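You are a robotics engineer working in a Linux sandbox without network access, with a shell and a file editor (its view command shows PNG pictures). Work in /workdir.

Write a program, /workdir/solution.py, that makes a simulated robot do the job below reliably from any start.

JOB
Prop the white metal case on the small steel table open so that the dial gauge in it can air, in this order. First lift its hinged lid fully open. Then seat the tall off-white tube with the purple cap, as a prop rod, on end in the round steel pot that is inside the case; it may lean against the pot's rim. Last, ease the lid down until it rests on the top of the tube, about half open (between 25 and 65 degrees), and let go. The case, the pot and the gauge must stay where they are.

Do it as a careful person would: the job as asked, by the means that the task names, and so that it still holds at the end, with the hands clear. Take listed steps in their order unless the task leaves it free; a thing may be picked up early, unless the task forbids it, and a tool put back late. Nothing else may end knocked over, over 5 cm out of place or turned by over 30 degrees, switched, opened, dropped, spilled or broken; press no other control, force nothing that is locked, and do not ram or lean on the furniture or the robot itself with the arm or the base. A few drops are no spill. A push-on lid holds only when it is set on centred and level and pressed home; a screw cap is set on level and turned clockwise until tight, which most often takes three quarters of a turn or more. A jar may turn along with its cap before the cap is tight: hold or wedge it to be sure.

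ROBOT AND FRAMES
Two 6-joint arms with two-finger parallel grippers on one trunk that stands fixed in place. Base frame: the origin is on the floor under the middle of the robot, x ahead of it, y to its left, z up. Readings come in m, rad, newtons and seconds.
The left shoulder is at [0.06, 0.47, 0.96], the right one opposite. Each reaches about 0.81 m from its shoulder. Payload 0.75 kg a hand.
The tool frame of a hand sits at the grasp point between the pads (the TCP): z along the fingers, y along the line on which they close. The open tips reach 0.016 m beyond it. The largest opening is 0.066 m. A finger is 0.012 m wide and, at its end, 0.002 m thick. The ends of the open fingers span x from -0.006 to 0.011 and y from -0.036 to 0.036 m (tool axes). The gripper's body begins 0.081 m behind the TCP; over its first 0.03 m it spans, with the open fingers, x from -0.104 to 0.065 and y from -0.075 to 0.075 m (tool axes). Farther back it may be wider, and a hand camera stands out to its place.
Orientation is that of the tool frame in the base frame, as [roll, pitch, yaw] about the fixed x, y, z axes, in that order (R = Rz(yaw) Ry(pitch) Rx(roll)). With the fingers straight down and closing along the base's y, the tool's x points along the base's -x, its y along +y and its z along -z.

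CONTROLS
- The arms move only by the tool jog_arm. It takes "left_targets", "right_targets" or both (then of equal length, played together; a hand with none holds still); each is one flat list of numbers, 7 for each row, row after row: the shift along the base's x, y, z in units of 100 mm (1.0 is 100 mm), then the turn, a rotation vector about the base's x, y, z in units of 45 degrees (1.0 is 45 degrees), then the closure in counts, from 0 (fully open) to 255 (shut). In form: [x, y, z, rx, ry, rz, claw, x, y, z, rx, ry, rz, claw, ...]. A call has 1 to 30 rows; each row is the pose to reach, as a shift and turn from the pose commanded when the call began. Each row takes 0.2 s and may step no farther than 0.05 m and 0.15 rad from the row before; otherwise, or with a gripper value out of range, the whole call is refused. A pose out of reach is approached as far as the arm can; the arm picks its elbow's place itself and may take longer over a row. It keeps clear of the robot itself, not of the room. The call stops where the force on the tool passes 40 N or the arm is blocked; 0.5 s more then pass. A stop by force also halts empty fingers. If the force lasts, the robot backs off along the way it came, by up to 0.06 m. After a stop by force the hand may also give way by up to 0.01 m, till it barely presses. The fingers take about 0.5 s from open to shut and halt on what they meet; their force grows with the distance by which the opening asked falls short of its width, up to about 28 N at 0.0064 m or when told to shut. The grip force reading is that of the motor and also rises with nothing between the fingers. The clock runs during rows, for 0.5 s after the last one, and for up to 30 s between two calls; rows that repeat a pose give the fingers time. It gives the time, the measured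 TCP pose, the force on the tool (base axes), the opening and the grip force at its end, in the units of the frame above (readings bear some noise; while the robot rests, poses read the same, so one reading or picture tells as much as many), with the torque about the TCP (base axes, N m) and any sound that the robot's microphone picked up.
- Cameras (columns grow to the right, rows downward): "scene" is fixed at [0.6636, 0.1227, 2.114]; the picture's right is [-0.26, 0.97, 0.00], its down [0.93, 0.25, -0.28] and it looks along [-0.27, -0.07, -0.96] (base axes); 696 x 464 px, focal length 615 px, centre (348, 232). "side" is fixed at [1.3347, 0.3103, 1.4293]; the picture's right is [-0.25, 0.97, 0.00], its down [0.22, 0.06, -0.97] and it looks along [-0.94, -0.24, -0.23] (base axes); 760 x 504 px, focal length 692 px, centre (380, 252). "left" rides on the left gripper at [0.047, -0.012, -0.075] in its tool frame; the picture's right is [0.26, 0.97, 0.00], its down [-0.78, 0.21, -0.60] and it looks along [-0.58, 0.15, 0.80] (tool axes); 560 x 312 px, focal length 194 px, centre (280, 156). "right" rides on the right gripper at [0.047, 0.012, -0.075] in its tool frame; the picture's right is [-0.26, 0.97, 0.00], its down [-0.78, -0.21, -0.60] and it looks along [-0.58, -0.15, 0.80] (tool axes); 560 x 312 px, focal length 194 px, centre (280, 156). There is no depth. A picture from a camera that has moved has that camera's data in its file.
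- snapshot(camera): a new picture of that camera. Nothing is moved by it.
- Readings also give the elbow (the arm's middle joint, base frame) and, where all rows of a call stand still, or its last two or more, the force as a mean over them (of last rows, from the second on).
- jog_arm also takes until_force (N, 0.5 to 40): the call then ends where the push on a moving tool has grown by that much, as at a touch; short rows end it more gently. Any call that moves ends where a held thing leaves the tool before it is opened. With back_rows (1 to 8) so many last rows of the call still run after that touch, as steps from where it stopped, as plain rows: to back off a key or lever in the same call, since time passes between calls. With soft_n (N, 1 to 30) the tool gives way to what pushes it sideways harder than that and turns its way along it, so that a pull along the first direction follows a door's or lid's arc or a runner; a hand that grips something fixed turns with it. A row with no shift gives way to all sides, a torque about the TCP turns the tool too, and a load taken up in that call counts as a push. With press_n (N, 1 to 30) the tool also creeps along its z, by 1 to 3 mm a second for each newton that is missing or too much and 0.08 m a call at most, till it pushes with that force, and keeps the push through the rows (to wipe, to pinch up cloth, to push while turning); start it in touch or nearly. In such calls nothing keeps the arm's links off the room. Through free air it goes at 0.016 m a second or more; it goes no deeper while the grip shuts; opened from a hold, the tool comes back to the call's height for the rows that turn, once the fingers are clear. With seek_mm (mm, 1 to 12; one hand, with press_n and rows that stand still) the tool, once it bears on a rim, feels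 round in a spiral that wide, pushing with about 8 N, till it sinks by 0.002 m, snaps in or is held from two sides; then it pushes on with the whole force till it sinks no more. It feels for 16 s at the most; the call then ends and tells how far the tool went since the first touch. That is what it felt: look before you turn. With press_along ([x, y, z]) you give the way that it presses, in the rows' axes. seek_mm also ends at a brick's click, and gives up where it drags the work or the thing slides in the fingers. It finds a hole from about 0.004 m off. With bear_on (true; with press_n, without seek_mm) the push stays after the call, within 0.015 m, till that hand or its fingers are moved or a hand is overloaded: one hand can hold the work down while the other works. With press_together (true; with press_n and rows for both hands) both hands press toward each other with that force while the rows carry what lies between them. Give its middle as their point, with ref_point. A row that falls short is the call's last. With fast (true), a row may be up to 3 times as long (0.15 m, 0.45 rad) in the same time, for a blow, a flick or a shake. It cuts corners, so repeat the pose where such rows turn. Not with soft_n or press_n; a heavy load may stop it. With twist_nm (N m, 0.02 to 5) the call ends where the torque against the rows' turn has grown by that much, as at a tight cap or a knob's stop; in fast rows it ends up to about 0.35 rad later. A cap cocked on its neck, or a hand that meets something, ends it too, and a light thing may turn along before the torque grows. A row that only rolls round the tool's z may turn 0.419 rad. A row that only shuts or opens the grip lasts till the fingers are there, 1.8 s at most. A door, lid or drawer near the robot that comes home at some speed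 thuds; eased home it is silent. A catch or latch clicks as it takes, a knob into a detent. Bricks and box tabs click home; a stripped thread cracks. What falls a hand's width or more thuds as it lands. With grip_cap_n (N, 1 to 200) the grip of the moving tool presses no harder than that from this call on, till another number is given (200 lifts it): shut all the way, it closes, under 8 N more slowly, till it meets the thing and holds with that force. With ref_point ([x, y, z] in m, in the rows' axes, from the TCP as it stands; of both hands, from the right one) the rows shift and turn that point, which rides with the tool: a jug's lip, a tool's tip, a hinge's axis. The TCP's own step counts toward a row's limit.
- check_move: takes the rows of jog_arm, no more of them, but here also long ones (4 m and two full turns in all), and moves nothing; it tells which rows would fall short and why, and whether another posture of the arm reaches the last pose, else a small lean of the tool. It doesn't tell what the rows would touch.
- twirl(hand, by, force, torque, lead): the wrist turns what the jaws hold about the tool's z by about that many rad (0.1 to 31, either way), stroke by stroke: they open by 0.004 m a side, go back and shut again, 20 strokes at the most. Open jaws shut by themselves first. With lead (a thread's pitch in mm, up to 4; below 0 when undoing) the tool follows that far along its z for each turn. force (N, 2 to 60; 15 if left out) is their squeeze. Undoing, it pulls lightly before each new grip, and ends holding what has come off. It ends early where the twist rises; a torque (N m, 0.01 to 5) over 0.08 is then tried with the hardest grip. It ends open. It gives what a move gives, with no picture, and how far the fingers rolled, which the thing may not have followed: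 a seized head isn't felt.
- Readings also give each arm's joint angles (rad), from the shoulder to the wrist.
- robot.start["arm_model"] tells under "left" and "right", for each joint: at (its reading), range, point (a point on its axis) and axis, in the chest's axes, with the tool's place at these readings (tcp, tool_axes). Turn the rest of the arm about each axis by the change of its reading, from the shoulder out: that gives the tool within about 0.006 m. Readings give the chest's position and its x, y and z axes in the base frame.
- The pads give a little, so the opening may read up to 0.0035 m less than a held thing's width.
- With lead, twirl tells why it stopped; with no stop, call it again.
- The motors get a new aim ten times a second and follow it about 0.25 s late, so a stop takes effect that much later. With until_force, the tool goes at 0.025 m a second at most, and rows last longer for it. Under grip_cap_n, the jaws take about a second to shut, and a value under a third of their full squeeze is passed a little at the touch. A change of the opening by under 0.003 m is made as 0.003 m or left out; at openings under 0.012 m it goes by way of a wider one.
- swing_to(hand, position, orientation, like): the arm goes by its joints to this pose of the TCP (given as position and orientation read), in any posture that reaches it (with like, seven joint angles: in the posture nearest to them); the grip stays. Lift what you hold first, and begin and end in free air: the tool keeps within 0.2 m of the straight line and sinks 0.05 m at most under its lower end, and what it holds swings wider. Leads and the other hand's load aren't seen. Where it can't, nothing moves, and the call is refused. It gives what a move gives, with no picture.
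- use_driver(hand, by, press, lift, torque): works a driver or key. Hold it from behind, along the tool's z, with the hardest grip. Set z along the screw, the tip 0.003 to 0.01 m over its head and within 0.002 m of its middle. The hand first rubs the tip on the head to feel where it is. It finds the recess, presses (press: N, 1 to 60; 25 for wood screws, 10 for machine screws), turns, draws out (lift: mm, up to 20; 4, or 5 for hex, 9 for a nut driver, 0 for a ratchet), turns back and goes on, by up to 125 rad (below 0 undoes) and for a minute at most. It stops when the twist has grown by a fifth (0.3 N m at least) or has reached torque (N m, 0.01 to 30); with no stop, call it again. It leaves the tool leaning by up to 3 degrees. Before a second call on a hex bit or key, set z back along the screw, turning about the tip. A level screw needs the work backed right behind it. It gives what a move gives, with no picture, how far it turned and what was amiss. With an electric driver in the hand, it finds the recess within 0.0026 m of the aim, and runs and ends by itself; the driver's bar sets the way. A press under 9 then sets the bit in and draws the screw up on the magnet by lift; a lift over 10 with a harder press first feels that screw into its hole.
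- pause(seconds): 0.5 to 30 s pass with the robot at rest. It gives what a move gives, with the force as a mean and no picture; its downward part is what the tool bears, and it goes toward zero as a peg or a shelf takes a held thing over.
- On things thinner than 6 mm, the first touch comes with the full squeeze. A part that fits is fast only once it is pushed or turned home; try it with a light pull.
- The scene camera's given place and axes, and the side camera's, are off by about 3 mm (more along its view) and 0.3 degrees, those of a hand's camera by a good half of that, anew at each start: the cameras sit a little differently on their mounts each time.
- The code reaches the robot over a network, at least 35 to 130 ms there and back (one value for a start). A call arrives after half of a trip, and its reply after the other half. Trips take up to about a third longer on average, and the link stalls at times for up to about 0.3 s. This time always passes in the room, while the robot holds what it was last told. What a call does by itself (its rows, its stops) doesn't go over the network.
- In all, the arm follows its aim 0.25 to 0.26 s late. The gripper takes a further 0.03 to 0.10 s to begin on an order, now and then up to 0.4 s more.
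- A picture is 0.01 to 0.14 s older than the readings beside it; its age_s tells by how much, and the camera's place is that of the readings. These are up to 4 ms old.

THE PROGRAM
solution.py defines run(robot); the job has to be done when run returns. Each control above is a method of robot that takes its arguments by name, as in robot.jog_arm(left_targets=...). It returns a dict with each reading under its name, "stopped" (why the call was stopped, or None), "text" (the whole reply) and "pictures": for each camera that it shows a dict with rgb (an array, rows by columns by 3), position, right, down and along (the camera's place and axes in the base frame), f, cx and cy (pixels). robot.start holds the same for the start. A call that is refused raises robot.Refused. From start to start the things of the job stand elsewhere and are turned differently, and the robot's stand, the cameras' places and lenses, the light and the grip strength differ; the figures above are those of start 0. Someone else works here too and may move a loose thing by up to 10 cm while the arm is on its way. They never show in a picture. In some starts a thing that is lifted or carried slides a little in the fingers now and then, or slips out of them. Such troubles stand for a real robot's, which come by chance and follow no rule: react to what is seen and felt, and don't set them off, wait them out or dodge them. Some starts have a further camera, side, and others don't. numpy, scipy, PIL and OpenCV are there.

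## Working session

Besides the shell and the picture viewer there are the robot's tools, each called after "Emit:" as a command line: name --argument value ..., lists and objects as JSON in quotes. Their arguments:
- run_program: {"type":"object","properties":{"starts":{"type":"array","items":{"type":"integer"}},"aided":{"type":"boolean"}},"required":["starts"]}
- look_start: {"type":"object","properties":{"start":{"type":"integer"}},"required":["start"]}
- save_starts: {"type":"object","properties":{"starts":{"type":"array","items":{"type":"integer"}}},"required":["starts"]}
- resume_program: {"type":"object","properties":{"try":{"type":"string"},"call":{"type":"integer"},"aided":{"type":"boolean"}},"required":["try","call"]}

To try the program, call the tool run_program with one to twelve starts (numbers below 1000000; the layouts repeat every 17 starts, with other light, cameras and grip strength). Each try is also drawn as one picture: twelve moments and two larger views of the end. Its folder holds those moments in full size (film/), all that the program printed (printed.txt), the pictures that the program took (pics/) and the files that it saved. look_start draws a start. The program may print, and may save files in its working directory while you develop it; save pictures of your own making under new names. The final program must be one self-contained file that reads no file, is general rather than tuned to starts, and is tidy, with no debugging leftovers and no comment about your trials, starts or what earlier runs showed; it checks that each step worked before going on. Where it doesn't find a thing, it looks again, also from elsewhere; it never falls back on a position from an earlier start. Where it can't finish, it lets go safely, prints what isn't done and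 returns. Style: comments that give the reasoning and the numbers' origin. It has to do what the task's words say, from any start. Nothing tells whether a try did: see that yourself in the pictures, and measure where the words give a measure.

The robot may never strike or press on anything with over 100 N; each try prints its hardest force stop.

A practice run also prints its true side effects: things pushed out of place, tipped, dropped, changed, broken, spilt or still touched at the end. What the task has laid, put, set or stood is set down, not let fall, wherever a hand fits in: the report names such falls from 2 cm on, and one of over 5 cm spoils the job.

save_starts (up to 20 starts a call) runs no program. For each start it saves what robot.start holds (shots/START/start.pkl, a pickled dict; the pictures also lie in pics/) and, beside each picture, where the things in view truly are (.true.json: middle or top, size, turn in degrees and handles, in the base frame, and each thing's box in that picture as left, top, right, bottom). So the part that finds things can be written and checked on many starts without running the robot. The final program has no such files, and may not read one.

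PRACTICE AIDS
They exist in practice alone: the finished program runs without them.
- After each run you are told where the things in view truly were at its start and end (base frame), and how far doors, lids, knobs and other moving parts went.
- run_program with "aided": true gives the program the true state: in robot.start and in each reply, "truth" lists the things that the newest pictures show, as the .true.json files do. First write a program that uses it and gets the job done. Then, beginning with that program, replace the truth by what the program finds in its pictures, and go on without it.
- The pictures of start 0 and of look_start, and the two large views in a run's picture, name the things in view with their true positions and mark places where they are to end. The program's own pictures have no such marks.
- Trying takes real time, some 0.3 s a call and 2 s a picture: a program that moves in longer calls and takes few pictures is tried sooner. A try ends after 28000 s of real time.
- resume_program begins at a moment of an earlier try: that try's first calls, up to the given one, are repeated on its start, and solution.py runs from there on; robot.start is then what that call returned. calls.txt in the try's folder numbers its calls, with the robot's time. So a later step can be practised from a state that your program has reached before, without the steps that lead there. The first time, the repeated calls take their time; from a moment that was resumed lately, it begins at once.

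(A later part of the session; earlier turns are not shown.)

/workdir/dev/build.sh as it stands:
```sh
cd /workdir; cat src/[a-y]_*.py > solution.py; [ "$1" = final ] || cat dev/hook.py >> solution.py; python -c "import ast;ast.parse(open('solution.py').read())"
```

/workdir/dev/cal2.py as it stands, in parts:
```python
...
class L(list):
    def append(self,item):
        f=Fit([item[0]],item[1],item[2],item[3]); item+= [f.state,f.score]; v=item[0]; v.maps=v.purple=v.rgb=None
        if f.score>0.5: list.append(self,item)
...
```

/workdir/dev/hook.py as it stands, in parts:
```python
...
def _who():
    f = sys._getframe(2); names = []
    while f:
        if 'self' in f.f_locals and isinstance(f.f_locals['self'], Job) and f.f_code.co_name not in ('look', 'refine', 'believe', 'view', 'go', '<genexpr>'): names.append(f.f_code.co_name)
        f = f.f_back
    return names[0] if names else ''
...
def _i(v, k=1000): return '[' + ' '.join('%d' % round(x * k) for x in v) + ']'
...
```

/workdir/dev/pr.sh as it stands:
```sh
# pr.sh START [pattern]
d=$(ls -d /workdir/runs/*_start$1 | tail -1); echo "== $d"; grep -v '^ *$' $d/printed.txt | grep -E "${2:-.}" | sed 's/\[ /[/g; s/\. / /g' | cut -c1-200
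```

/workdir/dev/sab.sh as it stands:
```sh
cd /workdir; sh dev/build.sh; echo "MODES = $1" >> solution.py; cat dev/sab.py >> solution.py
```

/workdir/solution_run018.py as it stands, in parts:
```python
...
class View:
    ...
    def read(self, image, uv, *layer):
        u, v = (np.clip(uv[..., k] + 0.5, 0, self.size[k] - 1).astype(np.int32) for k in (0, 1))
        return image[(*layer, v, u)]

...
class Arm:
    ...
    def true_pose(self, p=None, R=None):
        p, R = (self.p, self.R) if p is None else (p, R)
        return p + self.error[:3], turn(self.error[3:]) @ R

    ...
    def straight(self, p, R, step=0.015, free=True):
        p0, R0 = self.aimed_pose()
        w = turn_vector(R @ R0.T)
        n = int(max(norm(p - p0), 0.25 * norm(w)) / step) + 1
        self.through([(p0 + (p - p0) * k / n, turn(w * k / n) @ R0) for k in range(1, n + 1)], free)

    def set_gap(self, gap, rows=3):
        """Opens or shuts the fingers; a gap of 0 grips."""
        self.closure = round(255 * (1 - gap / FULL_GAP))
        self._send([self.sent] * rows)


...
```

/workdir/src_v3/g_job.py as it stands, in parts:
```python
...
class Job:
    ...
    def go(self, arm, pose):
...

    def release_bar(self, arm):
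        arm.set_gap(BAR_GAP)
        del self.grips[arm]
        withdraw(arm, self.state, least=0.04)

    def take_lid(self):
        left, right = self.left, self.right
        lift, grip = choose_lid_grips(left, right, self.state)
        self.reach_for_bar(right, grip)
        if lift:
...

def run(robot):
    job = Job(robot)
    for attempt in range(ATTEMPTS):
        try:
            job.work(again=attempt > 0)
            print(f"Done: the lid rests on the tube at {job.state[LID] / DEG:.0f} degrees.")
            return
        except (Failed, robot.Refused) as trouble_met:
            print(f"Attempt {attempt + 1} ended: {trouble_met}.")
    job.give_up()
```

View /workdir/dev/m100.png

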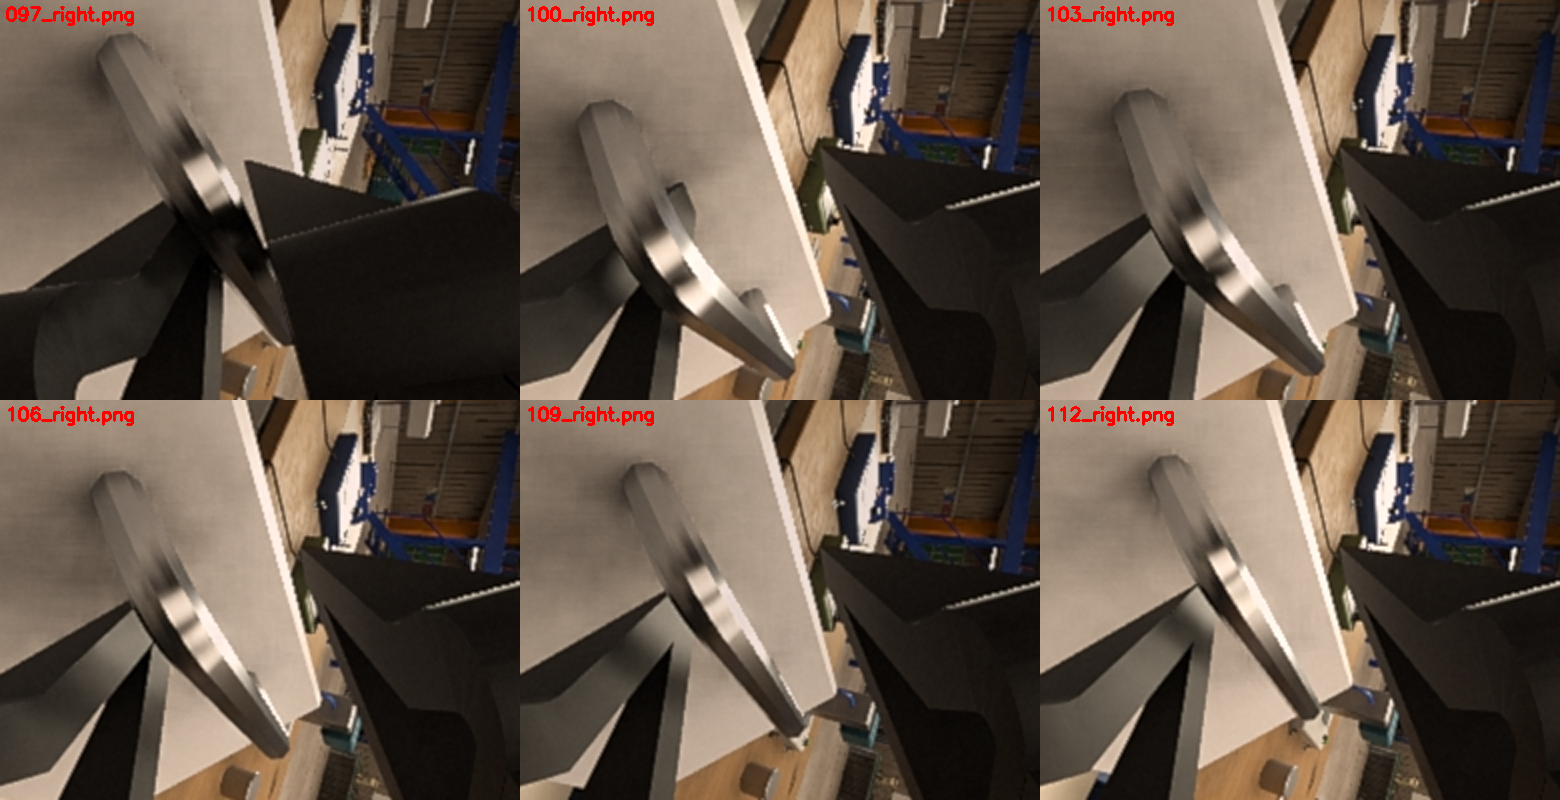

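```bash
cd /workdir && python - <<'E'
p='src/g_job.py'; s=open(p).read()
old='''    def release_bar(self, arm):
        arm.set_gap(BAR_GAP)
        del self.grips[arm]
        withdraw(arm, self.state, least=0.04)
'''
new='''    def release_bar(self, arm):
        """The soft arm springs aside as it lets go. It first gets the bar back into the middle of
        the gap, for a finger that rubbed on it would draw the lid along."""
        centred = arm.true_pose()
        arm.set_gap(BAR_GAP)
        del self.grips[arm]
        arm.straight(*centred, step=0.005, free=False)
        withdraw(arm, self.state, least=0.04)
'''
assert old in s; open(p,'w').write(s.replace(old,new))
p='dev/hook.py'; s=open(p).read()
s=s.replace("def run(robot):\n    t = time.time()","""_wd = withdraw
def withdraw(arm, state, least=0.0):
    if _who() == 'release_bar':
        c = sys._getframe(1).f_locals['centred']; print('RELEASE', arm.side, 'off in tool axes', _i((arm.true_pose()[0] - c[0]) @ c[1]), 'before', _i((np.array(_MOVES[-2][3][arm.side + '_position']) + arm.error[:3] - c[0]) @ c[1]))
    _wd(arm, state, least)
def run(robot):
    t = time.time()""")
open(p,'w').write(s)
E
sh dev/sab.sh "['tube','case','late','noside']"; python - <<'E'
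import ast;ast.parse(open('/workdir/solution.py').read())
E
```

```text
(no output)
```

Emit:
run_program --starts '[100,10,12,16,13,14,3,6,8,9]' --aided true

```text
start 100: the program ran to its end; ended at 249 s after 123 calls; force stops 0; side effects: none; picture: runs/022_start100/film.png
truly, at the start (base frame, m): gauge case lid middle [0.51, -0.167, 1.063], turned to -0.0 degrees (shut 0.0, open 100.0); grease cartridge middle [0.535, -0.004, 1.025], turned -64.0 degrees; oil pot middle [0.44, -0.148, 0.966], turned 90.0 degrees; gauge case middle [0.51, -0.155, 0.982], turned -180.0 degrees
truly, at the end (base frame, m): gauge case lid middle [0.51, -0.183, 1.12], turned to 41.7 degrees (shut 0.0, open 100.0); grease cartridge middle [0.438, -0.127, 1.04], turned -59.0 degrees; gauge case middle [0.51, -0.16, 0.982], turned -180.0 degrees; oil pot middle [0.44, -0.153, 0.966], turned 90.0 degrees; dial indicator middle [0.592, -0.173, 0.936], turned 90.0 degrees; bronze bush middle [0.65, 0.132, 0.94], turned 90.0 degrees
truly, parts that move: gauge case lid turns from 0 (shut) to 100 (open) degrees: -0 at the start, -0 to 100 on the way, 41.7 at the end

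start 10: the program ran to its end; ended at 202 s after 102 calls; force stops 0; side effects: none; picture: runs/022_start10/film.png
truly, at the start (base frame, m): gauge case lid middle [0.51, 0.045, 1.063], turned to -0.0 degrees (shut 0.0, open 100.0); grease cartridge middle [0.437, 0.287, 1.025], turned -120.0 degrees; bronze bush middle [0.65, 0.344, 0.94], turned 90.0 degrees
truly, at the end (base frame, m): gauge case lid middle [0.517, 0.038, 1.123], turned to 43.8 degrees (shut 0.0, open 100.0); grease cartridge middle [0.446, 0.095, 1.04], turned -120.0 degrees; oil pot top [0.447, 0.071, 0.933], turned 92.0 degrees; gauge case middle [0.517, 0.062, 0.982], turned -179.0 degrees; oil pot middle [0.447, 0.072, 0.967], turned 92.0 degrees; dial indicator middle [0.6, 0.051, 0.936], turned 91.0 degrees; bronze bush middle [0.65, 0.344, 0.94], turned 90.0 degrees
truly, parts that move: gauge case lid turns from 0 (shut) to 100 (open) degrees: -0 at the start, -0 to 100 on the way, 43.8 at the end

start 12: the program ran to its end; ended at 315 s after 105 calls; force stops 3, the hardest at 40 N; side effects: gauge case was pushed out of place; picture: runs/022_start12/film.png
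truly, at the start (base frame, m): gauge case lid middle [0.491, 0.101, 1.063], turned to -0.0 degrees (shut 0.0, open 100.0); grease cartridge middle [0.373, 0.346, 1.025], turned 101.0 degrees; bronze bush middle [0.631, 0.4, 0.94], turned 90.0 degrees
truly, at the end (base frame, m): gauge case lid middle [0.512, 0.169, 1.063], turned to -0.0 degrees (shut 0.0, open 100.0); grease cartridge middle [0.373, 0.346, 1.025], turned 101.0 degrees; gauge case middle [0.51, 0.18, 0.982], turned -168.0 degrees; bronze bush middle [0.631, 0.4, 0.94], turned 90.0 degrees
truly, parts that move: gauge case lid turns from 0 (shut) to 100 (open) degrees: -0 at the start, -0 to 33.1 on the way, -0 at the end

start 16: the program ran to its end; ended at 197 s after 102 calls; force stops 0; side effects: none; picture: runs/022_start16/film.png
truly, at the start (base frame, m): gauge case lid middle [0.543, 0.051, 1.063], turned to -0.0 degrees (shut 0.0, open 100.0); grease cartridge middle [0.577, 0.273, 1.025], turned 116.0 degrees
truly, at the end (base frame, m): gauge case lid middle [0.545, 0.039, 1.123], turned to 43.9 degrees (shut 0.0, open 100.0); grease cartridge middle [0.477, 0.097, 1.04], turned 104.0 degrees; gauge case middle [0.545, 0.064, 0.982], turned 180.0 degrees; oil pot middle [0.475, 0.073, 0.967], turned 90.0 degrees; dial indicator middle [0.627, 0.051, 0.936], turned 90.0 degrees
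truly, parts that move: gauge case lid turns from 0 (shut) to 100 (open) degrees: -0 at the start, -0 to 100 on the way, 43.9 at the end

start 13: the program ran to its end; ended at 119 s after 77 calls; force stops 0; side effects: none; picture: runs/022_start13/film.png
truly, at the start (base frame, m): gauge case lid middle [0.46, -0.103, 1.063], turned to -0.0 degrees (shut 0.0, open 100.0); grease cartridge middle [0.502, 0.12, 1.025], turned 30.0 degrees; gauge case middle [0.46, -0.091, 0.982], turned -180.0 degrees; oil pot middle [0.39, -0.084, 0.966], turned 90.0 degrees
truly, at the end (base frame, m): gauge case lid middle [0.461, -0.113, 1.121], turned to 42.6 degrees (shut 0.0, open 100.0); grease cartridge middle [0.395, -0.057, 1.04], turned 29.0 degrees; gauge case middle [0.461, -0.09, 0.982], turned 180.0 degrees; oil pot middle [0.392, -0.081, 0.967], turned 91.0 degrees; dial indicator middle [0.544, -0.103, 0.936], turned 90.0 degrees; bronze bush middle [0.6, 0.196, 0.94], turned 90.0 degrees
truly, parts that move: gauge case lid turns from 0 (shut) to 100 (open) degrees: -0 at the start, -0 to 99.7 on the way, 42.6 at the end

start 14: the program ran to its end; ended at 120 s after 75 calls; force stops 0; side effects: none; picture: runs/022_start14/film.png
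truly, at the start (base frame, m): gauge case lid middle [0.556, -0.049, 1.063], turned to -0.0 degrees (shut 0.0, open 100.0); grease cartridge middle [0.505, 0.141, 1.025], turned -103.0 degrees
truly, at the end (base frame, m): gauge case lid middle [0.559, -0.063, 1.123], turned to 44.1 degrees (shut 0.0, open 100.0); grease cartridge middle [0.485, -0.006, 1.04], turned -102.0 degrees; gauge case middle [0.559, -0.038, 0.982], turned -179.0 degrees; oil pot middle [0.488, -0.029, 0.967], turned 91.0 degrees; dial indicator middle [0.642, -0.049, 0.936], turned 91.0 degrees
truly, parts that move: gauge case lid turns from 0 (shut) to 100 (open) degrees: -0 at the start, -0 to 99.4 on the way, 44.1 at the end

start 3: the program ran to its end; ended at 411 s after 160 calls; force stops 2, the hardest at 46 N; side effects: gauge case tipped; dial indicator tipped; oil pot tipped; gauge case was pushed out of place; oil pot was pushed out of place; dial indicator was pushed out of place; picture: runs/022_start3/film.png
truly, at the start (base frame, m): gauge case lid middle [0.405, 0.001, 1.063], turned to -0.0 degrees (shut 0.0, open 100.0); grease cartridge middle [0.436, 0.303, 1.025], turned -171.0 degrees; bronze bush middle [0.545, 0.3, 0.94], turned 90.0 degrees
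truly, at the end (base frame, m): gauge case lid middle [0.309, -0.317, 1.176], turned to 58.6 degrees (shut 0.0, open 100.0); grease cartridge middle [0.24, -0.278, 1.028], turned 119.0 degrees; gauge case middle [0.273, -0.406, 1.046], turned 134.0 degrees; oil pot middle [0.212, -0.346, 0.999], turned 1.0 degrees; dial indicator middle [0.305, -0.461, 1.011], turned -7.0 degrees; bronze bush middle [0.545, 0.3, 0.94], turned 90.0 degrees
truly, parts that move: gauge case lid turns from 0 (shut) to 100 (open) degrees: -0 at the start, -0 to 100 on the way, 58.6 at the end

start 6: the program ran to its end; ended at 438 s after 114 calls; force stops 0; side effects: gauge case was pushed out of place; picture: runs/022_start6/film.png
truly, at the start (base frame, m): gauge case lid middle [0.51, 0.018, 1.063], turned to -0.0 degrees (shut 0.0, open 100.0); grease cartridge middle [0.502, 0.176, 1.025], turned -46.0 degrees; bronze bush middle [0.65, 0.317, 0.94], turned 90.0 degrees
truly, at the end (base frame, m): gauge case lid middle [0.505, 0.087, 1.063], turned to -0.0 degrees (shut 0.0, open 100.0); grease cartridge middle [0.537, 0.313, 0.947], turned -13.0 degrees; oil pot middle [0.441, 0.122, 0.966], turned 75.0 degrees; gauge case middle [0.509, 0.098, 0.982], turned 164.0 degrees; bronze bush middle [0.65, 0.317, 0.94], turned 90.0 degrees
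truly, parts that move: gauge case lid turns from 0 (shut) to 100 (open) degrees: -0 at the start, -0 to -0 on the way, -0 at the end

start 8: the program ran to its end; ended at 228 s after 108 calls; force stops 0; side effects: none; picture: runs/022_start8/film.png
truly, at the start (base frame, m): gauge case lid middle [0.46, -0.027, 1.063], turned to -0.0 degrees (shut 0.0, open 100.0); grease cartridge middle [0.347, 0.152, 1.025], turned 1.0 degrees; bronze bush middle [0.6, 0.272, 0.94], turned 90.0 degrees
truly, at the end (base frame, m): gauge case lid middle [0.464, -0.037, 1.123], turned to 44.2 degrees (shut 0.0, open 100.0); grease cartridge middle [0.391, 0.021, 1.04], turned 15.0 degrees; gauge case middle [0.464, -0.012, 0.982], turned -180.0 degrees; oil pot middle [0.393, -0.002, 0.968], turned 90.0 degrees; dial indicator middle [0.546, -0.024, 0.936], turned 90.0 degrees
truly, parts that move: gauge case lid turns from 0 (shut) to 100 (open) degrees: -0 at the start, -0 to 99.2 on the way, 44.2 at the end

start 9: the program ran to its end; ended at 178 s after 93 calls; force stops 0; side effects: none; picture: runs/022_start9/film.png
truly, at the start (base frame, m): gauge case lid middle [0.505, -0.049, 1.063], turned to -0.0 degrees (shut 0.0, open 100.0); grease cartridge middle [0.499, 0.129, 1.025], turned -176.0 degrees
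truly, at the end (base frame, m): gauge case lid middle [0.507, -0.058, 1.123], turned to 43.7 degrees (shut 0.0, open 100.0); grease cartridge middle [0.437, 0.0, 1.04], turned -169.0 degrees; gauge case middle [0.507, -0.034, 0.982], turned 179.0 degrees; oil pot middle [0.437, -0.024, 0.967], turned 89.0 degrees; dial indicator middle [0.589, -0.047, 0.936], turned 89.0 degrees; bronze bush middle [0.645, 0.25, 0.94], turned 90.0 degrees
truly, parts that move: gauge case lid turns from 0 (shut) to 100 (open) degrees: -0 at the start, -0 to 100 on the way, 43.7 at the end
```

```bash
cd /workdir && for s in 100 10 12 16 13 14 3 6 8 9; do sh dev/pr.sh $s 'TEST|Attempt|Done|Not done|RELEASE|TEXT|Error' | cut -c1-170; done
```

```text
== /workdir/runs/022_start100
TEST MODE noside
  TEXT 51 put_tube_back ['stopped in row 1 (left hand): the held thing left the tool; the commanded pose is now the measured one']
Attempt 1 ended: the tube is not in the left hand.
RELEASE right off in tool axes [1 10 -8] before [4 4 2]
Done: the lid rests on the tube at 41 degrees.
== /workdir/runs/022_start10
TEST MODE case
Attempt 1 ended: the bar is not in the right hand.
RELEASE left off in tool axes [1 4 3] before [-4 -3 -2]
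RELEASE right off in tool axes [2 1 3] before [1 -1 1]
Done: the lid rests on the tube at 43 degrees.
== /workdir/runs/022_start12
TEST MODE case
  TEXT 12 move_lid ['stopped in row 7 (right hand): the force on the tool passed its limit at 40 N (the readings are from after the stop); the commanded pose is now the m
  TEXT 14 move_lid ['stopped in row 11 (right hand): the force on the tool passed its limit at 40 N (the readings are from after the stop); the commanded pose is now the 
  TEXT 16 move_lid ['stopped in row 5 (right hand): the held thing left the tool; the commanded pose is now the measured one']
Attempt 1 ended: the bar is not in the right hand.
Attempt 2 ended: the bar is not in the right hand.
  TEXT 45 release_bar ["left hand out of reach, approached as far as the arm can: row 1 (row 1: the arm can't take that pose from this posture; short by 0.0 m and 0.087 r
Attempt 3 ended: the left arm was stopped (out of reach).
Attempt 4 ended: the bar is not in the left hand.
  TEXT 48 tidy_hands ["left hand out of reach, approached as far as the arm can: row 1 (row 1: the arm can't take that pose from this posture; short by 0.0 m and 0.052 ra
Attempt 5 ended: the left arm was stopped (out of reach).
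  TEXT 72 grasp_bar ['stopped in row 5 (right hand): the force on the tool passed its limit at 40 N (the readings are from after the stop) (hand on the other arm); the co
Attempt 6 ended: the right arm was stopped (stopped in row 5 (right hand): the force on the tool passed its limit at 40 N (the readings are from after the stop) (hand on 
  TEXT 74 move_lid ['heard: thud']
RELEASE left off in tool axes [-18 14 -10] before [0 -2 -5]
Attempt 7 ended: the lid's bar is out of reach.
Attempt 8 ended: the lid's bar is out of reach.
Not done: the lid was not opened fully; the tube doesn't stand in the pot; the lid doesn't rest on the tube.
== /workdir/runs/022_start16
TEST MODE tube
RELEASE left off in tool axes [2 3 3] before [0 -1 0]
Attempt 1 ended: the left hand doesn't see things where they were.
RELEASE right off in tool axes [-3 0 1] before [0 0 0]
Done: the lid rests on the tube at 44 degrees.
== /workdir/runs/022_start13
TEST MODE noside
RELEASE right off in tool axes [-1 0 0] before [1 0 1]
Done: the lid rests on the tube at 42 degrees.
== /workdir/runs/022_start14
TEST MODE noside
RELEASE right off in tool axes [-2 4 0] before [-1 2 0]
Done: the lid rests on the tube at 44 degrees.
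== /workdir/runs/022_start3
TEST MODE case
Attempt 1 ended: the bar is not in the right hand.
  TEXT 14 tidy_hands ["right hand out of reach, approached as far as the arm can: row 1 (row 1: the arm can't take that pose from this posture; short by 0.0 m and 0.07 ra
Attempt 2 ended: the right arm was stopped (out of reach).
  TEXT 32 grasp_bar ['stopped in row 1 (right hand): the force on the tool passed its limit at 41 N (the readings are from after the stop); the commanded pose is now the 
Attempt 3 ended: the right arm was stopped (stopped in row 1 (right hand): the force on the tool passed its limit at 41 N (the readings are from after the stop); the comm
Attempt 4 ended: the bar is not in the right hand.
  TEXT 56 tidy_hands ['heard: thud']
Attempt 5 ended: the bar is not in the right hand.
  TEXT 91 move_lid ['heard: thud']
Attempt 6 ended: the bar is not in the right hand.
  TEXT 142 reach_for_bar ['stopped in row 13 (right hand): the force on the tool passed its limit at 46 N (the readings are from after the stop); the commanded pose is no
Attempt 7 ended: the right arm was stopped (stopped in row 13 (right hand): the force on the tool passed its limit at 46 N (the readings are from after the stop); the com
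Attempt 8 ended: the right hand doesn't see things where they were.
Not done: the lid doesn't rest on the tube.
== /workdir/runs/022_start6
TEST MODE case
Attempt 1 ended: the bar is not in the right hand.
Attempt 2 ended: the right hand doesn't see things where they were.
Attempt 3 ended: the right hand doesn't see things where they were.
Attempt 4 ended: the right hand doesn't see things where they were.
Attempt 5 ended: the right hand doesn't see things where they were.
Attempt 6 ended: the right hand doesn't see things where they were.
Attempt 7 ended: the right hand doesn't see things where they were.
Attempt 8 ended: the right hand doesn't see things where they were.
Not done: the lid was not opened fully; the tube doesn't stand in the pot; the lid doesn't rest on the tube.
== /workdir/runs/022_start8
TEST MODE tube
Attempt 1 ended: the left hand doesn't see things where they were.
RELEASE right off in tool axes [-5 -2 1] before [-1 -4 3]
Done: the lid rests on the tube at 44 degrees.
== /workdir/runs/022_start9
TEST MODE tube
Attempt 1 ended: the left hand doesn't see things where they were.
RELEASE right off in tool axes [-1 -2 1] before [0 0 0]
Done: the lid rests on the tube at 43 degrees.
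```

View /workdir/runs/022_start3/film.png

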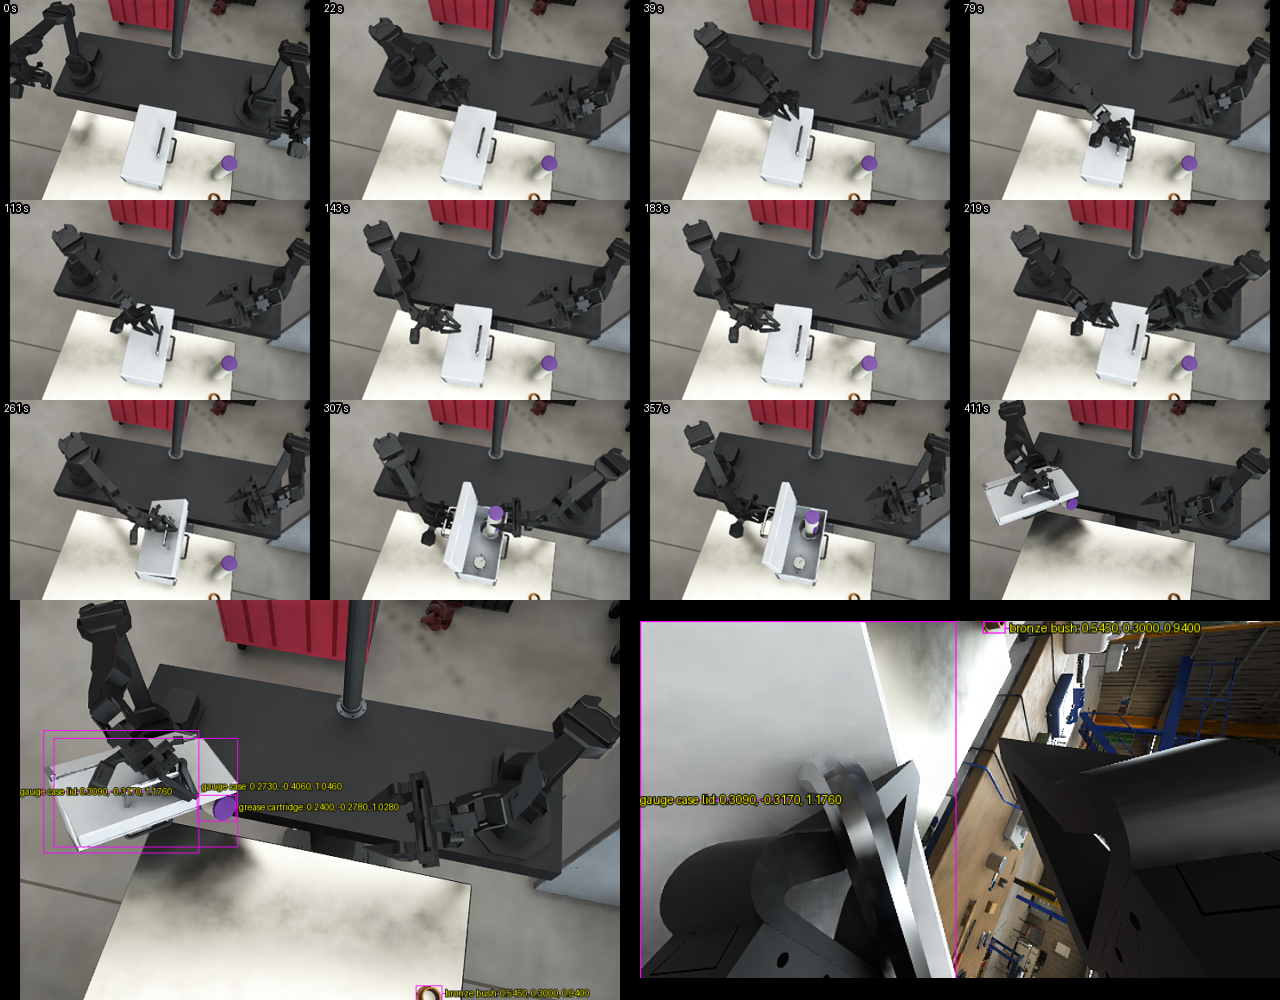

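```bash
cd /workdir && sh dev/pr.sh 3 | grep -v ' mid\[\| dt\[' | cut -c1-150 | head -70; sh dev/pr.sh 6 | grep -v ' dt\[' | cut -c1-150 | head -16;  sh dev/pr.sh 12 | grep -v ' dt\[' | cut -c1-150 | head -10
```

```text
== /workdir/runs/022_start3
TEST MODE case
  2 survey l 0.50 d[4 2] lm[0 0 0] g66.0 | lid -0.0 piv [0 0 0]
  4 take_post l 0.83 e[0 1 -7][0 0 0] lm[-4 1 7] g66.0 | lid -0.0 piv [0 0 0]
  7 reach_for_ r 0.27 e[-1 -3 -9][-1 4 -5] rm[-1 -1 3] g36.1 | lid -0.0 piv [0 0 0]
  7 reach_for_ r 0.61 e[-39 -45 13][-3 8 -1] rm[-1 -1 3] g36.1 | lid -0.0 piv [0 0 0]
  9 grasp_bar r 0.35 e[-40 -49 16][-1 6 -2] rm[2 0 -1] g36.1 | lid -0.0 piv [0 0 0]
Attempt 1 ended: the bar is not in the right hand.
  TEXT 14 tidy_hands ["right hand out of reach, approached as far as the arm can: row 1 (row 1: the arm can't take that pose from this posture; short 
Attempt 2 ended: the right arm was stopped (out of reach).
 23 survey l 0.59 e[0 1 -6][0 -1 0] LID 0.8 d[-1 6] lm[-1 -4 -2] g66.0 | lid -0.0 piv [-2 -7 0]
 25 take_post l 0.82 e[1 3 -11][0 -1 0] LID -0.6 lm[-1 1 1] g66.0 | lid -0.0 piv [-2 -7 0]
 28 reach_for_ r 0.46 e[-43 -35 43][3 6 5] rm[-1 2 -23] g36.3 | lid -0.0 piv [-2 -7 0]
 30 grasp_bar r 0.38 e[-42 -28 42][3 8 5] rm[0 -5 13] g35.2 | lid -0.0 piv [-1 -6 0]
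  TEXT 32 grasp_bar ['stopped in row 1 (right hand): the force on the tool passed its limit at 41 N (the readings are from after the stop); the comman
Attempt 3 ended: the right arm was stopped (stopped in row 1 (right hand): the force on the tool passed its limit at 41 N (the readings are from after
 41 survey l 0.56 e[-1 5 -9][0 0 0] LID 0.9 d[-1 6] lm[4 -5 -1] g66.0 | lid -0.0 piv [-2 -6 0]
 43 take_post l 0.81 e[1 4 -11][0 0 0] LID -0.6 lm[5 2 -5] g66.0 | lid -0.0 piv [-2 -6 0]
 46 reach_for_ r 0.62 e[-46 -36 43][2 6 4] rm[0 3 1] g35.6 | lid -0.0 piv [-2 -6 0]
 48 grasp_bar r 0.37 e[-47 -27 45][1 8 4] rm[-3 -3 12] g35.0 | lid -0.0 piv [-1 -4 0]
Attempt 4 ended: the bar is not in the right hand.
  TEXT 56 tidy_hands ['heard: thud']
 62 survey l 0.54 e[3 1 -4][1 -1 -1] LID 0.9 d[1 4] lm[-9 2 4] g66.0 | lid -0.0 piv [2 -9 0]
 64 take_post l 0.80 e[0 3 -11][-1 -1 -1] LID -1.1 lm[0 -5 -9] g66.0 | lid -0.0 piv [2 -9 0]
 67 reach_for_ r 0.42 e[-47 -54 32][1 4 5] rm[2 2 -10] g35.6 | lid -0.0 piv [3 -2 0]
 67 reach_for_ r 0.54 e[-21 -30 13][2 2 5] rm[2 2 -10] g35.6 | lid -0.0 piv [3 -2 0]
 69 grasp_bar r 0.33 e[-15 -37 13][2 2 5] rm[9 -5 -13] g35.2 | lid 0.2 piv [-10 20 0]
Attempt 5 ended: the bar is not in the right hand.
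 81 survey l 0.57 e[2 4 -6][0 0 -1] LID 0.5 d[0 4] lm[2 2 -3] g66.0 | lid -0.0 piv [-24 52 0]
 83 take_post l 0.84 e[1 3 -11][0 0 0] LID -0.6 lm[1 -1 -4] g66.0 | lid -0.0 piv [-24 52 0]
 86 reach_for_ r 0.62 e[-21 -18 19][3 2 2] rm[-5 8 -1] g36.1 | lid -0.0 piv [-24 52 0]
 88 grasp_bar r 0.57 e[-23 -14 15][2 2 1] rm[-1 2 7] g36.1 | lid -0.0 piv [-24 52 0]
  TEXT 91 move_lid ['heard: thud']
 93 watch l 0.80 LID 33.2 d[-1 -3] rm[-5 7 -1] g4.4 | lid 34.0 piv [-24 49 0]
 95 watch l 0.76 LID 64.6 d[0 0] rm[0 0 16] g4.2 | lid 65.3 piv [-24 49 0]
 97 watch l 0.83 LID 87.0 d[0 0] rm[0 -3 14] g4.2 | lid 87.3 piv [-24 49 0]
 99 watch l 0.84 LID 100.8 d[0 1] rm[0 -4 10] g4.2 | lid 98.9 piv [-24 49 0]
101 locate_pot l 0.58 e[-2 5 -9][0 -1 0] LID 101.2 d[-3 0] lm[1 -1 -4] g66.0 | lid 99.0 piv [-24 49 0]
101 locate_pot l 0.75 POT[-70 18] lm[1 -1 -4] g66.0 | lid 99.0 piv [-24 49 0]
113 measure_ho l 0.54 e[2 -1 -6][0 0 -1] lm[-1 2 -20] g51.0 | lid 99.1 piv [-24 49 0]
115 measure_ho l 0.67 e[0 -7 -4][2 -1 1] lm[0 4 1] g51.0 | lid 99.1 piv [-24 49 0] mid [0 3 148] tilt 0
117 measure_ho l 0.61 e[1 -4 -5][2 0 1] lm[11 2 3] g51.0 | lid 99.1 piv [-24 49 0] mid [10 10 94] tilt 2
119 measure_ho l 0.65 e[1 -6 -4][2 0 1] lm[0 -2 -3] g51.0 | lid 99.2 piv [-24 49 0] mid [-1 4 88] tilt 0
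121 measure_ho l 0.66 e[-1 -2 -5][1 -1 0] lm[4 4 5] g51.0 | lid 99.2 piv [-24 49 0] mid [4 11 48] tilt 2
123 measure_ho l 0.67 e[-1 0 -7][1 -1 0] lm[1 2 9] g51.0 | lid 99.2 piv [-24 49 0] mid [2 7 0] tilt 1
128 take_post l 0.85 e[-2 3 -10][0 -1 0] LID 101.6 lm[-3 -4 -10] g66.0 | lid 99.2 piv [-24 49 0] mid [1 6 0] tilt 0
129 watch l 0.84 LID 101.6 d[0 0] rm[0 -4 10] g4.2 | lid 99.2 piv [-24 49 0] mid [1 6 0] tilt 0
Attempt 6 ended: the bar is not in the right hand.
138 survey l 0.58 e[1 1 -9][-1 -1 0] LID 99.5 d[2 -5] lm[-1 1 -4] g66.0 | lid 100.0 piv [-22 48 0] mid [1 6 0] tilt 0
140 take_post l 0.85 e[0 0 -8][-1 -1 0] LID 101.5 lm[2 4 3] g66.0 | lid 100.0 piv [-22 47 0] mid [1 5 0] tilt 0
  TEXT 142 reach_for_bar ['stopped in row 13 (right hand): the force on the tool passed its limit at 46 N (the readings are from after the stop); the 
Attempt 7 ended: the right arm was stopped (stopped in row 13 (right hand): the force on the tool passed its limit at 46 N (the readings are from afte
151 survey l 0.53 e[-5 2 -7][0 0 1] LID 61.5 d[4 -2] lm[0 -3 -4] g66.0 | lid 61.8 piv [-30 -111 0] mid [2 6 0] tilt 0
153 take_post l 0.78 e[-2 0 -6][-1 0 1] LID 61.0 lm[2 2 -1] g66.0 | lid 61.4 piv [-30 -111 0] mid [2 6 0] tilt 0
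156 reach_for_ r 0.19 e[-22 -22 10][3 -1 2] rm[4 9 -22] g39.2 | lid 59.4 piv [-137 -269 76]
156 reach_for_ r 0.25 e[-40 -57 9][-8 -8 -2] rm[4 9 -22] g39.2 | lid 59.4 piv [-137 -269 76]
Attempt 8 ended: the right hand doesn't see things where they were.
Not done: the lid doesn't rest on the tube.
real time 858
== /workdir/runs/022_start6
TEST MODE case
  2 survey l 0.65 d[-1 2] lm[0 0 1] g66.0 | lid -0.0 piv [0 0 0]
  5 take_post l 0.73 e[-3 2 -4][1 0 1] lm[-4 2 6] g66.0 | lid -0.0 piv [0 0 0]
  8 reach_for_ r 0.25 e[8 7 -7][-2 -1 0] rm[-1 -1 2] g36.0 | lid -0.0 piv [0 0 0]
  8 reach_for_ r 0.56 e[-27 -35 16][-10 9 2] rm[-1 -1 2] g36.0 | lid -0.0 piv [0 0 0]
 10 grasp_bar r 0.28 e[-36 -30 18][-9 8 1] rm[2 -1 0] g36.0 | lid -0.0 piv [0 0 0]
Attempt 1 ended: the bar is not in the right hand.
 20 survey l 0.64 e[-1 6 2][1 0 2] LID 0.5 d[4 8] lm[0 -2 -1] g66.0 | lid -0.0 piv [2 6 0]
 22 take_post l 0.74 e[0 5 -7][1 1 0] LID -1.0 lm[1 1 0] g66.0 | lid -0.0 piv [2 6 0]
 25 reach_for_ r 0.29 e[-24 -35 9][-11 11 -3] rm[12 -11 -6] g36.3 | lid -0.0 piv [-3 12 0]
 25 reach_for_ r 0.27 e[-45 0 39][2 18 -2] rm[12 -11 -6] g36.3 | lid -0.0 piv [-3 12 0]
Attempt 2 ended: the right hand doesn't see things where they were.
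 33 survey l 0.62 e[9 13 -3][1 3 2] LID 0.5 d[3 9] lm[1 -4 4] g66.0 | lid -0.0 piv [-18 18 0]
 35 take_post l 0.70 e[1 5 -7][0 1 0] LID -1.5 lm[2 3 -1] g66.0 | lid -0.0 piv [-18 18 0]
 38 reach_for_ r 0.37 e[-25 -4 22][-7 11 3] rm[4 -2 -5] g36.3 | lid -0.0 piv [-30 36 0]
== /workdir/runs/022_start12
TEST MODE case
  2 survey l 0.65 d[2 -2] lm[0 0 0] g66.1 | lid -0.0 piv [0 0 0]
  4 take_post l 0.69 e[1 -2 -15][3 1 -1] lm[-5 0 7] g66.1 | lid -0.0 piv [0 0 0]
  7 reach_for_ r 0.39 e[-17 -18 -2][-10 -5 1] rm[-1 0 0] g36.1 | lid -0.0 piv [0 0 0]
  7 reach_for_ r 0.49 e[-41 -26 -4][-8 -7 1] rm[-1 0 0] g36.1 | lid -0.0 piv [0 0 0]
  9 grasp_bar r 0.49 e[-47 -36 -10][-6 -8 0] rm[-1 0 -1] g36.1 | lid -0.0 piv [0 0 0]
  TEXT 12 move_lid ['stopped in row 7 (right hand): the force on the tool passed its limit at 40 N (the readings are from after the stop); the command
  TEXT 14 move_lid ['stopped in row 11 (right hand): the force on the tool passed its limit at 40 N (the readings are from after the stop); the comman
  TEXT 16 move_lid ['stopped in row 5 (right hand): the held thing left the tool; the commanded pose is now the measured one']
```

```bash
cd /workdir && cat > dev/errs.py <<'E'
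import pickle,glob,numpy as np,sys
rows=[]
for d in sorted(glob.glob('runs/01[4-7]_*')):
    try: L=pickle.load(open(d+'/log.pkl','rb'))
    except Exception as e: print(d,e); continue
    for x in L:
        s=x['state']; sg=np.abs(x['sigma']).sum(axis=0)
        if sg[13] and x['score']>0.45: rows.append((np.linalg.norm(s[13:16])*1000,np.degrees(np.linalg.norm(s[16:19])),x['score'],d[5:],x['who'],x['side'],np.linalg.norm((s-x['guess'])[13:16])*1000,np.degrees(np.linalg.norm((s-x['guess'])[16:19]))))
a=np.array([(r[0],r[1],r[2],r[6],r[7]) for r in rows]); print(len(a)); print(np.percentile(a,[1,5,50,90,99,100],axis=0).round(2))
for r in sorted(rows,key=lambda r:-r[0])[:8]: print(r)
for r in sorted(rows,key=lambda r:-r[1])[:5]: print(r)
for w in set((r[4],r[5]) for r in rows):
    b=np.array([r[:3] for r in rows if (r[4],r[5])==w]); print(w,len(b),'max',b.max(axis=0).round(2),'min score',np.percentile(b[:,2],[0,10,50]).round(2))
E
python dev/errs.py
```

```text
Traceback (most recent call last):
  File "/workdir/dev/errs.py", line 8, in <module>
    if sg[13] and x['score']>0.45: rows.append((np.linalg.norm(s[13:16])*1000,np.degrees(np.linalg.norm(s[16:19])),x['score'],d[5:],x['who'],x['side'],np.linalg.norm((s-x['guess'])[13:16])*1000,np.degrees(np.linalg.norm((s-x['guess'])[16:19]))))
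       ~~^^^^
IndexError: invalid index to scalar variable.
```

```bash
cd /workdir && sed -i "s/sg=np.abs(x\['sigma'\]).sum(axis=0)/sg=np.abs(np.atleast_2d(x['sigma'])).sum(axis=0)/" dev/errs.py && sed -i "s/if sg\[13\]/if len(sg)==19 and sg[13]/" dev/errs.py && python dev/errs.py; sh dev/pr.sh 100 | cut -c1-170 | sed -n '10,50p'
```

```text
486
[[ 2.18  0.52  0.51  0.59  0.14]
 [ 3.93  0.92  0.57  0.92  0.27]
 [ 9.05  2.64  0.7   4.25  1.03]
 [17.38  4.91  0.8  10.48  3.52]
 [24.73  6.95  0.83 18.97  6.14]
 [27.34  8.33  0.85 25.66  7.85]]
(np.float64(27.344186302106444), np.float64(2.0832678589505944), np.float64(0.6792244901434722), '016_start22', 'look_holding', 'left', np.float64(4.452265621464227), np.float64(2.036278394595042))
(np.float64(26.678123293512296), np.float64(4.176368843984857), np.float64(0.7358453664342438), '016_start22', 'grasp_tube', 'left', np.float64(3.320460564306828), np.float64(0.501715185954345))
(np.float64(26.253759306434553), np.float64(2.662793418744935), np.float64(0.6079825615368456), '016_start22', 'look_holding', 'left', np.float64(3.131011243643074), np.float64(1.2836969206831543))
(np.float64(25.900160153374404), np.float64(3.9304403978093165), np.float64(0.6625808859029548), '016_start22', 'look_holding', 'left', np.float64(2.8339902336123153), np.float64(0.8962905240855976))
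(np.float64(25.6617433221097), np.float64(6.948684582227681), np.float64(0.6096054157283285), '016_start27', 'reach_for_bar', 'right', np.float64(25.6617433221097), np.float64(6.948684582227681))
(np.float64(24.569836109455206), np.float64(1.6027831593161304), np.float64(0.6439486010824474), '016_start22', 'look_holding', 'left', np.float64(2.946162315229095), np.float64(0.782141926913932))
(np.float64(24.550390661705173), np.float64(4.766031906793287), np.float64(0.735558373078978), '016_start22', 'grasp_tube', 'left', np.float64(2.9235090587128156), np.float64(0.5885912604760355))
(np.float64(24.518970798380153), np.float64(4.517836613649732), np.float64(0.637478513095822), '016_start22', 'look_holding', 'left', np.float64(1.3457580518660612), np.float64(0.777720223904785))
(np.float64(22.070866578951897), np.float64(8.331218361776159), np.float64(0.6653635017489679), '015_start6', 'grasp_bar', 'right', np.float64(5.470163076696601), np.float64(0.9509598171412642))
(np.float64(18.923155592798206), np.float64(7.851114106478496), np.float64(0.6101900520937481), '015_start6', 'reach_for_bar', 'right', np.float64(18.923155592798206), np.float64(7.851114106478496))
(np.float64(22.390795984643688), np.float64(7.735494673899022), np.float64(0.5424913324856716), '014_start10', 'grasp_bar', 'right', np.float64(4.950203353757268), np.float64(1.2358813617171105))
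(np.float64(17.840963834817256), np.float64(7.658767474550604), np.float64(0.6830936066737054), '014_start10', '<genexpr>', 'right', np.float64(17.840963834817256), np.float64(7.658767474550604))
(np.float64(12.209258688334106), np.float64(6.977122302960295), np.float64(0.5044721384319717), '014_start12', 'grasp_bar', 'right', np.float64(9.571395933455973), np.float64(2.058026929020349))
('<genexpr>', 'left') 32 max [18.06  5.52  0.84] min score [0.68 0.7  0.75]
('grasp_bar', 'right') 32 max [22.39  8.33  0.7 ] min score [0.5  0.53 0.63]
('take_post', 'left') 66 max [20.65  4.75  0.85] min score [0.68 0.74 0.79]
('look_holding', 'left') 134 max [27.34  6.42  0.8 ] min score [0.5  0.58 0.64]
('reach_for_bar', 'right') 26 max [25.66  7.85  0.73] min score [0.54 0.58 0.65]
('grasp_tube', 'left') 85 max [26.68  5.93  0.83] min score [0.58 0.69 0.76]
('locate_pot', 'left') 47 max [19.78  5.07  0.81] min score [0.56 0.7  0.76]
('measure_hold', 'left') 36 max [19.01  4.9   0.8 ] min score [0.53 0.59 0.64]
('grasp_bar', 'left') 4 max [11.63  4.49  0.73] min score [0.68 0.69 0.71]
('<genexpr>', 'right') 6 max [17.84  7.66  0.68] min score [0.65 0.65 0.66]
('reach_for_bar', 'left') 1 max [7.73 4.08 0.67] min score [0.67 0.67 0.67]
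('survey', 'left') 17 max [16.86  4.19  0.73] min score [0.53 0.65 0.67]
 17 watch l 0.74 LID 89.3 d[1 0] rm[0 -2 7] g8.2 | lid 91.3 piv [1 -1 0]
 19 watch l 0.71 LID 99.5 d[-1 -2] rm[0 -2 8] g8.2 | lid 100.0 piv [1 -4 0]
 21 locate_pot l 0.72 e[8 10 -15][-2 1 1] LID 101.1 d[2 -3] lm[-2 0 5] g65.9 | lid 100.0 piv [0 -4 0]
 21 locate_pot l 0.73 POT[-69 22] lm[-2 0 5] g65.9 | lid 100.0 piv [0 -4 0]
 23 locate_tub l 0.66 dt[4 1 -6] terr[1 -1 -7] lm[-2 0 5] g65.9 | lid 100.0 piv [0 -4 0]
 23 locate_tub l 0.00 mid[0 28 2] foot[1 6 16] tilt[-12 0] lm[-2 0 5] g65.9 | lid 100.0 piv [0 -4 0]
 28 grasp_tube l 0.67 e[3 -1 -7][-2 1 -3] dt[0 3 1] terr[1 2 -6] lm[1 3 1] g65.9 | lid 100.0 piv [0 -5 0]
 30 grasp_tube l 0.75 e[4 -2 -6][-2 1 -3] dt[0 0 0] terr[2 3 -5] lm[0 3 -6] g65.9 | lid 100.0 piv [0 -5 0]
 34 measure_ho l 0.67 dt[-2 3 0] terr[4 -1 -4] lm[1 -2 -12] g52.1 | lid 100.0 piv [0 -5 0]
 34 measure_ho l 0.55 e[6 0 -15][-2 2 -4] lm[1 -2 -12] g52.1 | lid 100.0 piv [0 -5 0]
 37 measure_ho l 0.72 dt[0 1 0] terr[5 -1 -9] lm[-3 -2 -4] g48.7 | lid 100.0 piv [0 -5 0]
 37 measure_ho l 0.73 e[4 4 -19][-3 2 -3] lm[-3 -2 -4] g48.7 | lid 100.0 piv [0 -5 0]
 44 grasp_tube l 0.66 e[5 -1 -8][-2 1 -4] dt[-9 8 0] terr[3 3 0] lm[2 3 -2] g65.7 | lid 100.0 piv [0 -5 0]
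 46 grasp_tube l 0.71 e[4 -1 -7][-2 1 -3] dt[0 0 1] terr[3 3 1] lm[2 4 -1] g65.7 | lid 100.0 piv [0 -5 0]
 50 measure_ho l 0.68 dt[1 4 -13] terr[4 1 -4] lm[0 -2 -7] g51.2 | lid 100.0 piv [0 -5 0]
 50 measure_ho l 0.59 e[2 1 -18][-3 2 -3] lm[0 -2 -7] g51.2 | lid 100.0 piv [0 -5 0]
  TEXT 51 put_tube_back ['stopped in row 1 (left hand): the held thing left the tool; the commanded pose is now the measured one']
Attempt 1 ended: the tube is not in the left hand.
 61 survey l 0.71 e[12 7 -24][-1 2 1] LID 100.9 d[8 -3] lm[-11 -1 -3] g65.9 | lid 100.0 piv [0 -4 0]
 61 survey l 0.61 dt[0 -3 0] terr[0 -1 -3] lm[-11 -1 -3] g65.9 | lid 100.0 piv [0 -4 0]
 61 survey l 0.00 mid[0 31 0] foot[0 7 15] tilt[-13 0] lm[-11 -1 -3] g65.9 | lid 100.0 piv [0 -4 0]
 65 take_post l 0.80 e[3 3 -18][-1 2 -1] LID 101.4 lm[1 -4 -2] g65.9 | lid 100.0 piv [-1 -4 0]
 67 locate_pot l 0.77 e[2 2 -19][-1 2 -1] LID 100.7 d[0 0] lm[1 -4 -2] g65.9 | lid 100.0 piv [-1 -4 0]
 67 locate_pot l 0.75 POT[-69 21] lm[1 -4 -2] g65.9 | lid 100.0 piv [-1 -4 0]
 69 locate_tub l 0.63 dt[1 -4 -7] terr[1 -2 -10] lm[1 -4 -2] g65.9 | lid 100.0 piv [-1 -4 0]
 69 locate_tub l 0.00 mid[0 31 2] foot[0 8 17] tilt[-13 0] lm[1 -4 -2] g65.9 | lid 100.0 piv [-1 -4 0]
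 72 grasp_tube l 0.66 e[0 -6 -8][-1 1 -2] dt[0 -2 4] terr[0 -4 -6] lm[5 2 1] g65.9 | lid 100.0 piv [-1 -4 0]
 74 grasp_tube l 0.76 e[1 -6 -5][-1 1 -2] dt[1 2 2] terr[1 -2 -4] lm[1 -2 -3] g65.9 | lid 100.0 piv [-1 -4 0]
 78 measure_ho l 0.75 dt[0 1 0] terr[1 -2 -3] lm[2 -4 -27] g50.4 | lid 100.0 piv [-1 -4 0]
 78 measure_ho l 0.68 e[0 -6 -6][0 2 -2] lm[2 -4 -27] g50.4 | lid 100.0 piv [-1 -4 0]
 80 measure_ho l 0.73 mid[-7 46 156] foot[-1 4 177] tilt[-24 -3] lm[-2 7 15] g50.4 | lid 100.0 piv [-1 -4 0] mid [-6 48 160] tilt 24
 80 measure_ho l 0.69 e[0 -5 -2][-1 1 -2] lm[-2 7 15] g50.4 | lid 100.0 piv [-1 -4 0] mid [-6 48 160] tilt 24
 82 measure_ho l 0.69 mid[-3 30 98] foot[1 5 113] tilt[-14 -2] lm[0 2 7] g50.4 | lid 100.0 piv [-1 -4 0] mid [-3 30 97] tilt 14
 82 measure_ho l 0.68 e[-1 -5 -2][0 1 -2] lm[0 2 7] g50.4 | lid 100.0 piv [-1 -4 0] mid [-3 30 97] tilt 14
 84 measure_ho l 0.62 mid[-2 21 45] foot[0 2 59] tilt[-10 -1] lm[0 -2 1] g50.0 | lid 100.0 piv [-1 -4 0] mid [-1 21 44] tilt 11
 84 measure_ho l 0.63 e[-1 -4 -3][0 1 -2] lm[0 -2 1] g50.0 | lid 100.0 piv [-1 -4 0] mid [-1 21 44] tilt 11
 86 measure_ho l 0.64 mid[-2 10 3] foot[0 2 16] tilt[-5 -1] lm[-1 0 11] g50.0 | lid 100.0 piv [-1 -4 0] mid [-2 10 2] tilt 5
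 86 measure_ho l 0.73 e[0 -2 -3][-1 1 -2] lm[-1 0 11] g50.0 | lid 100.0 piv [-1 -4 0] mid [-2 10 2] tilt 5
 91 take_post l 0.75 e[1 0 -15][0 2 0] LID 101.8 lm[-5 1 -5] g65.9 | lid 100.0 piv [-1 -4 0] mid [-1 0 0] tilt 0
 92 watch l 0.76 LID 101.5 d[0 0] rm[0 -2 8] g8.2 | lid 100.0 piv [-1 -4 0] mid [-1 0 0] tilt 0
 92 watch_tube l 0.61 mid[-1 1 0] foot[0 0 12] tilt[-1 -1] lm[-5 1 -5] g65.9 | lid 100.0 piv [-1 -4 0] mid [-1 0 0] tilt 0
```

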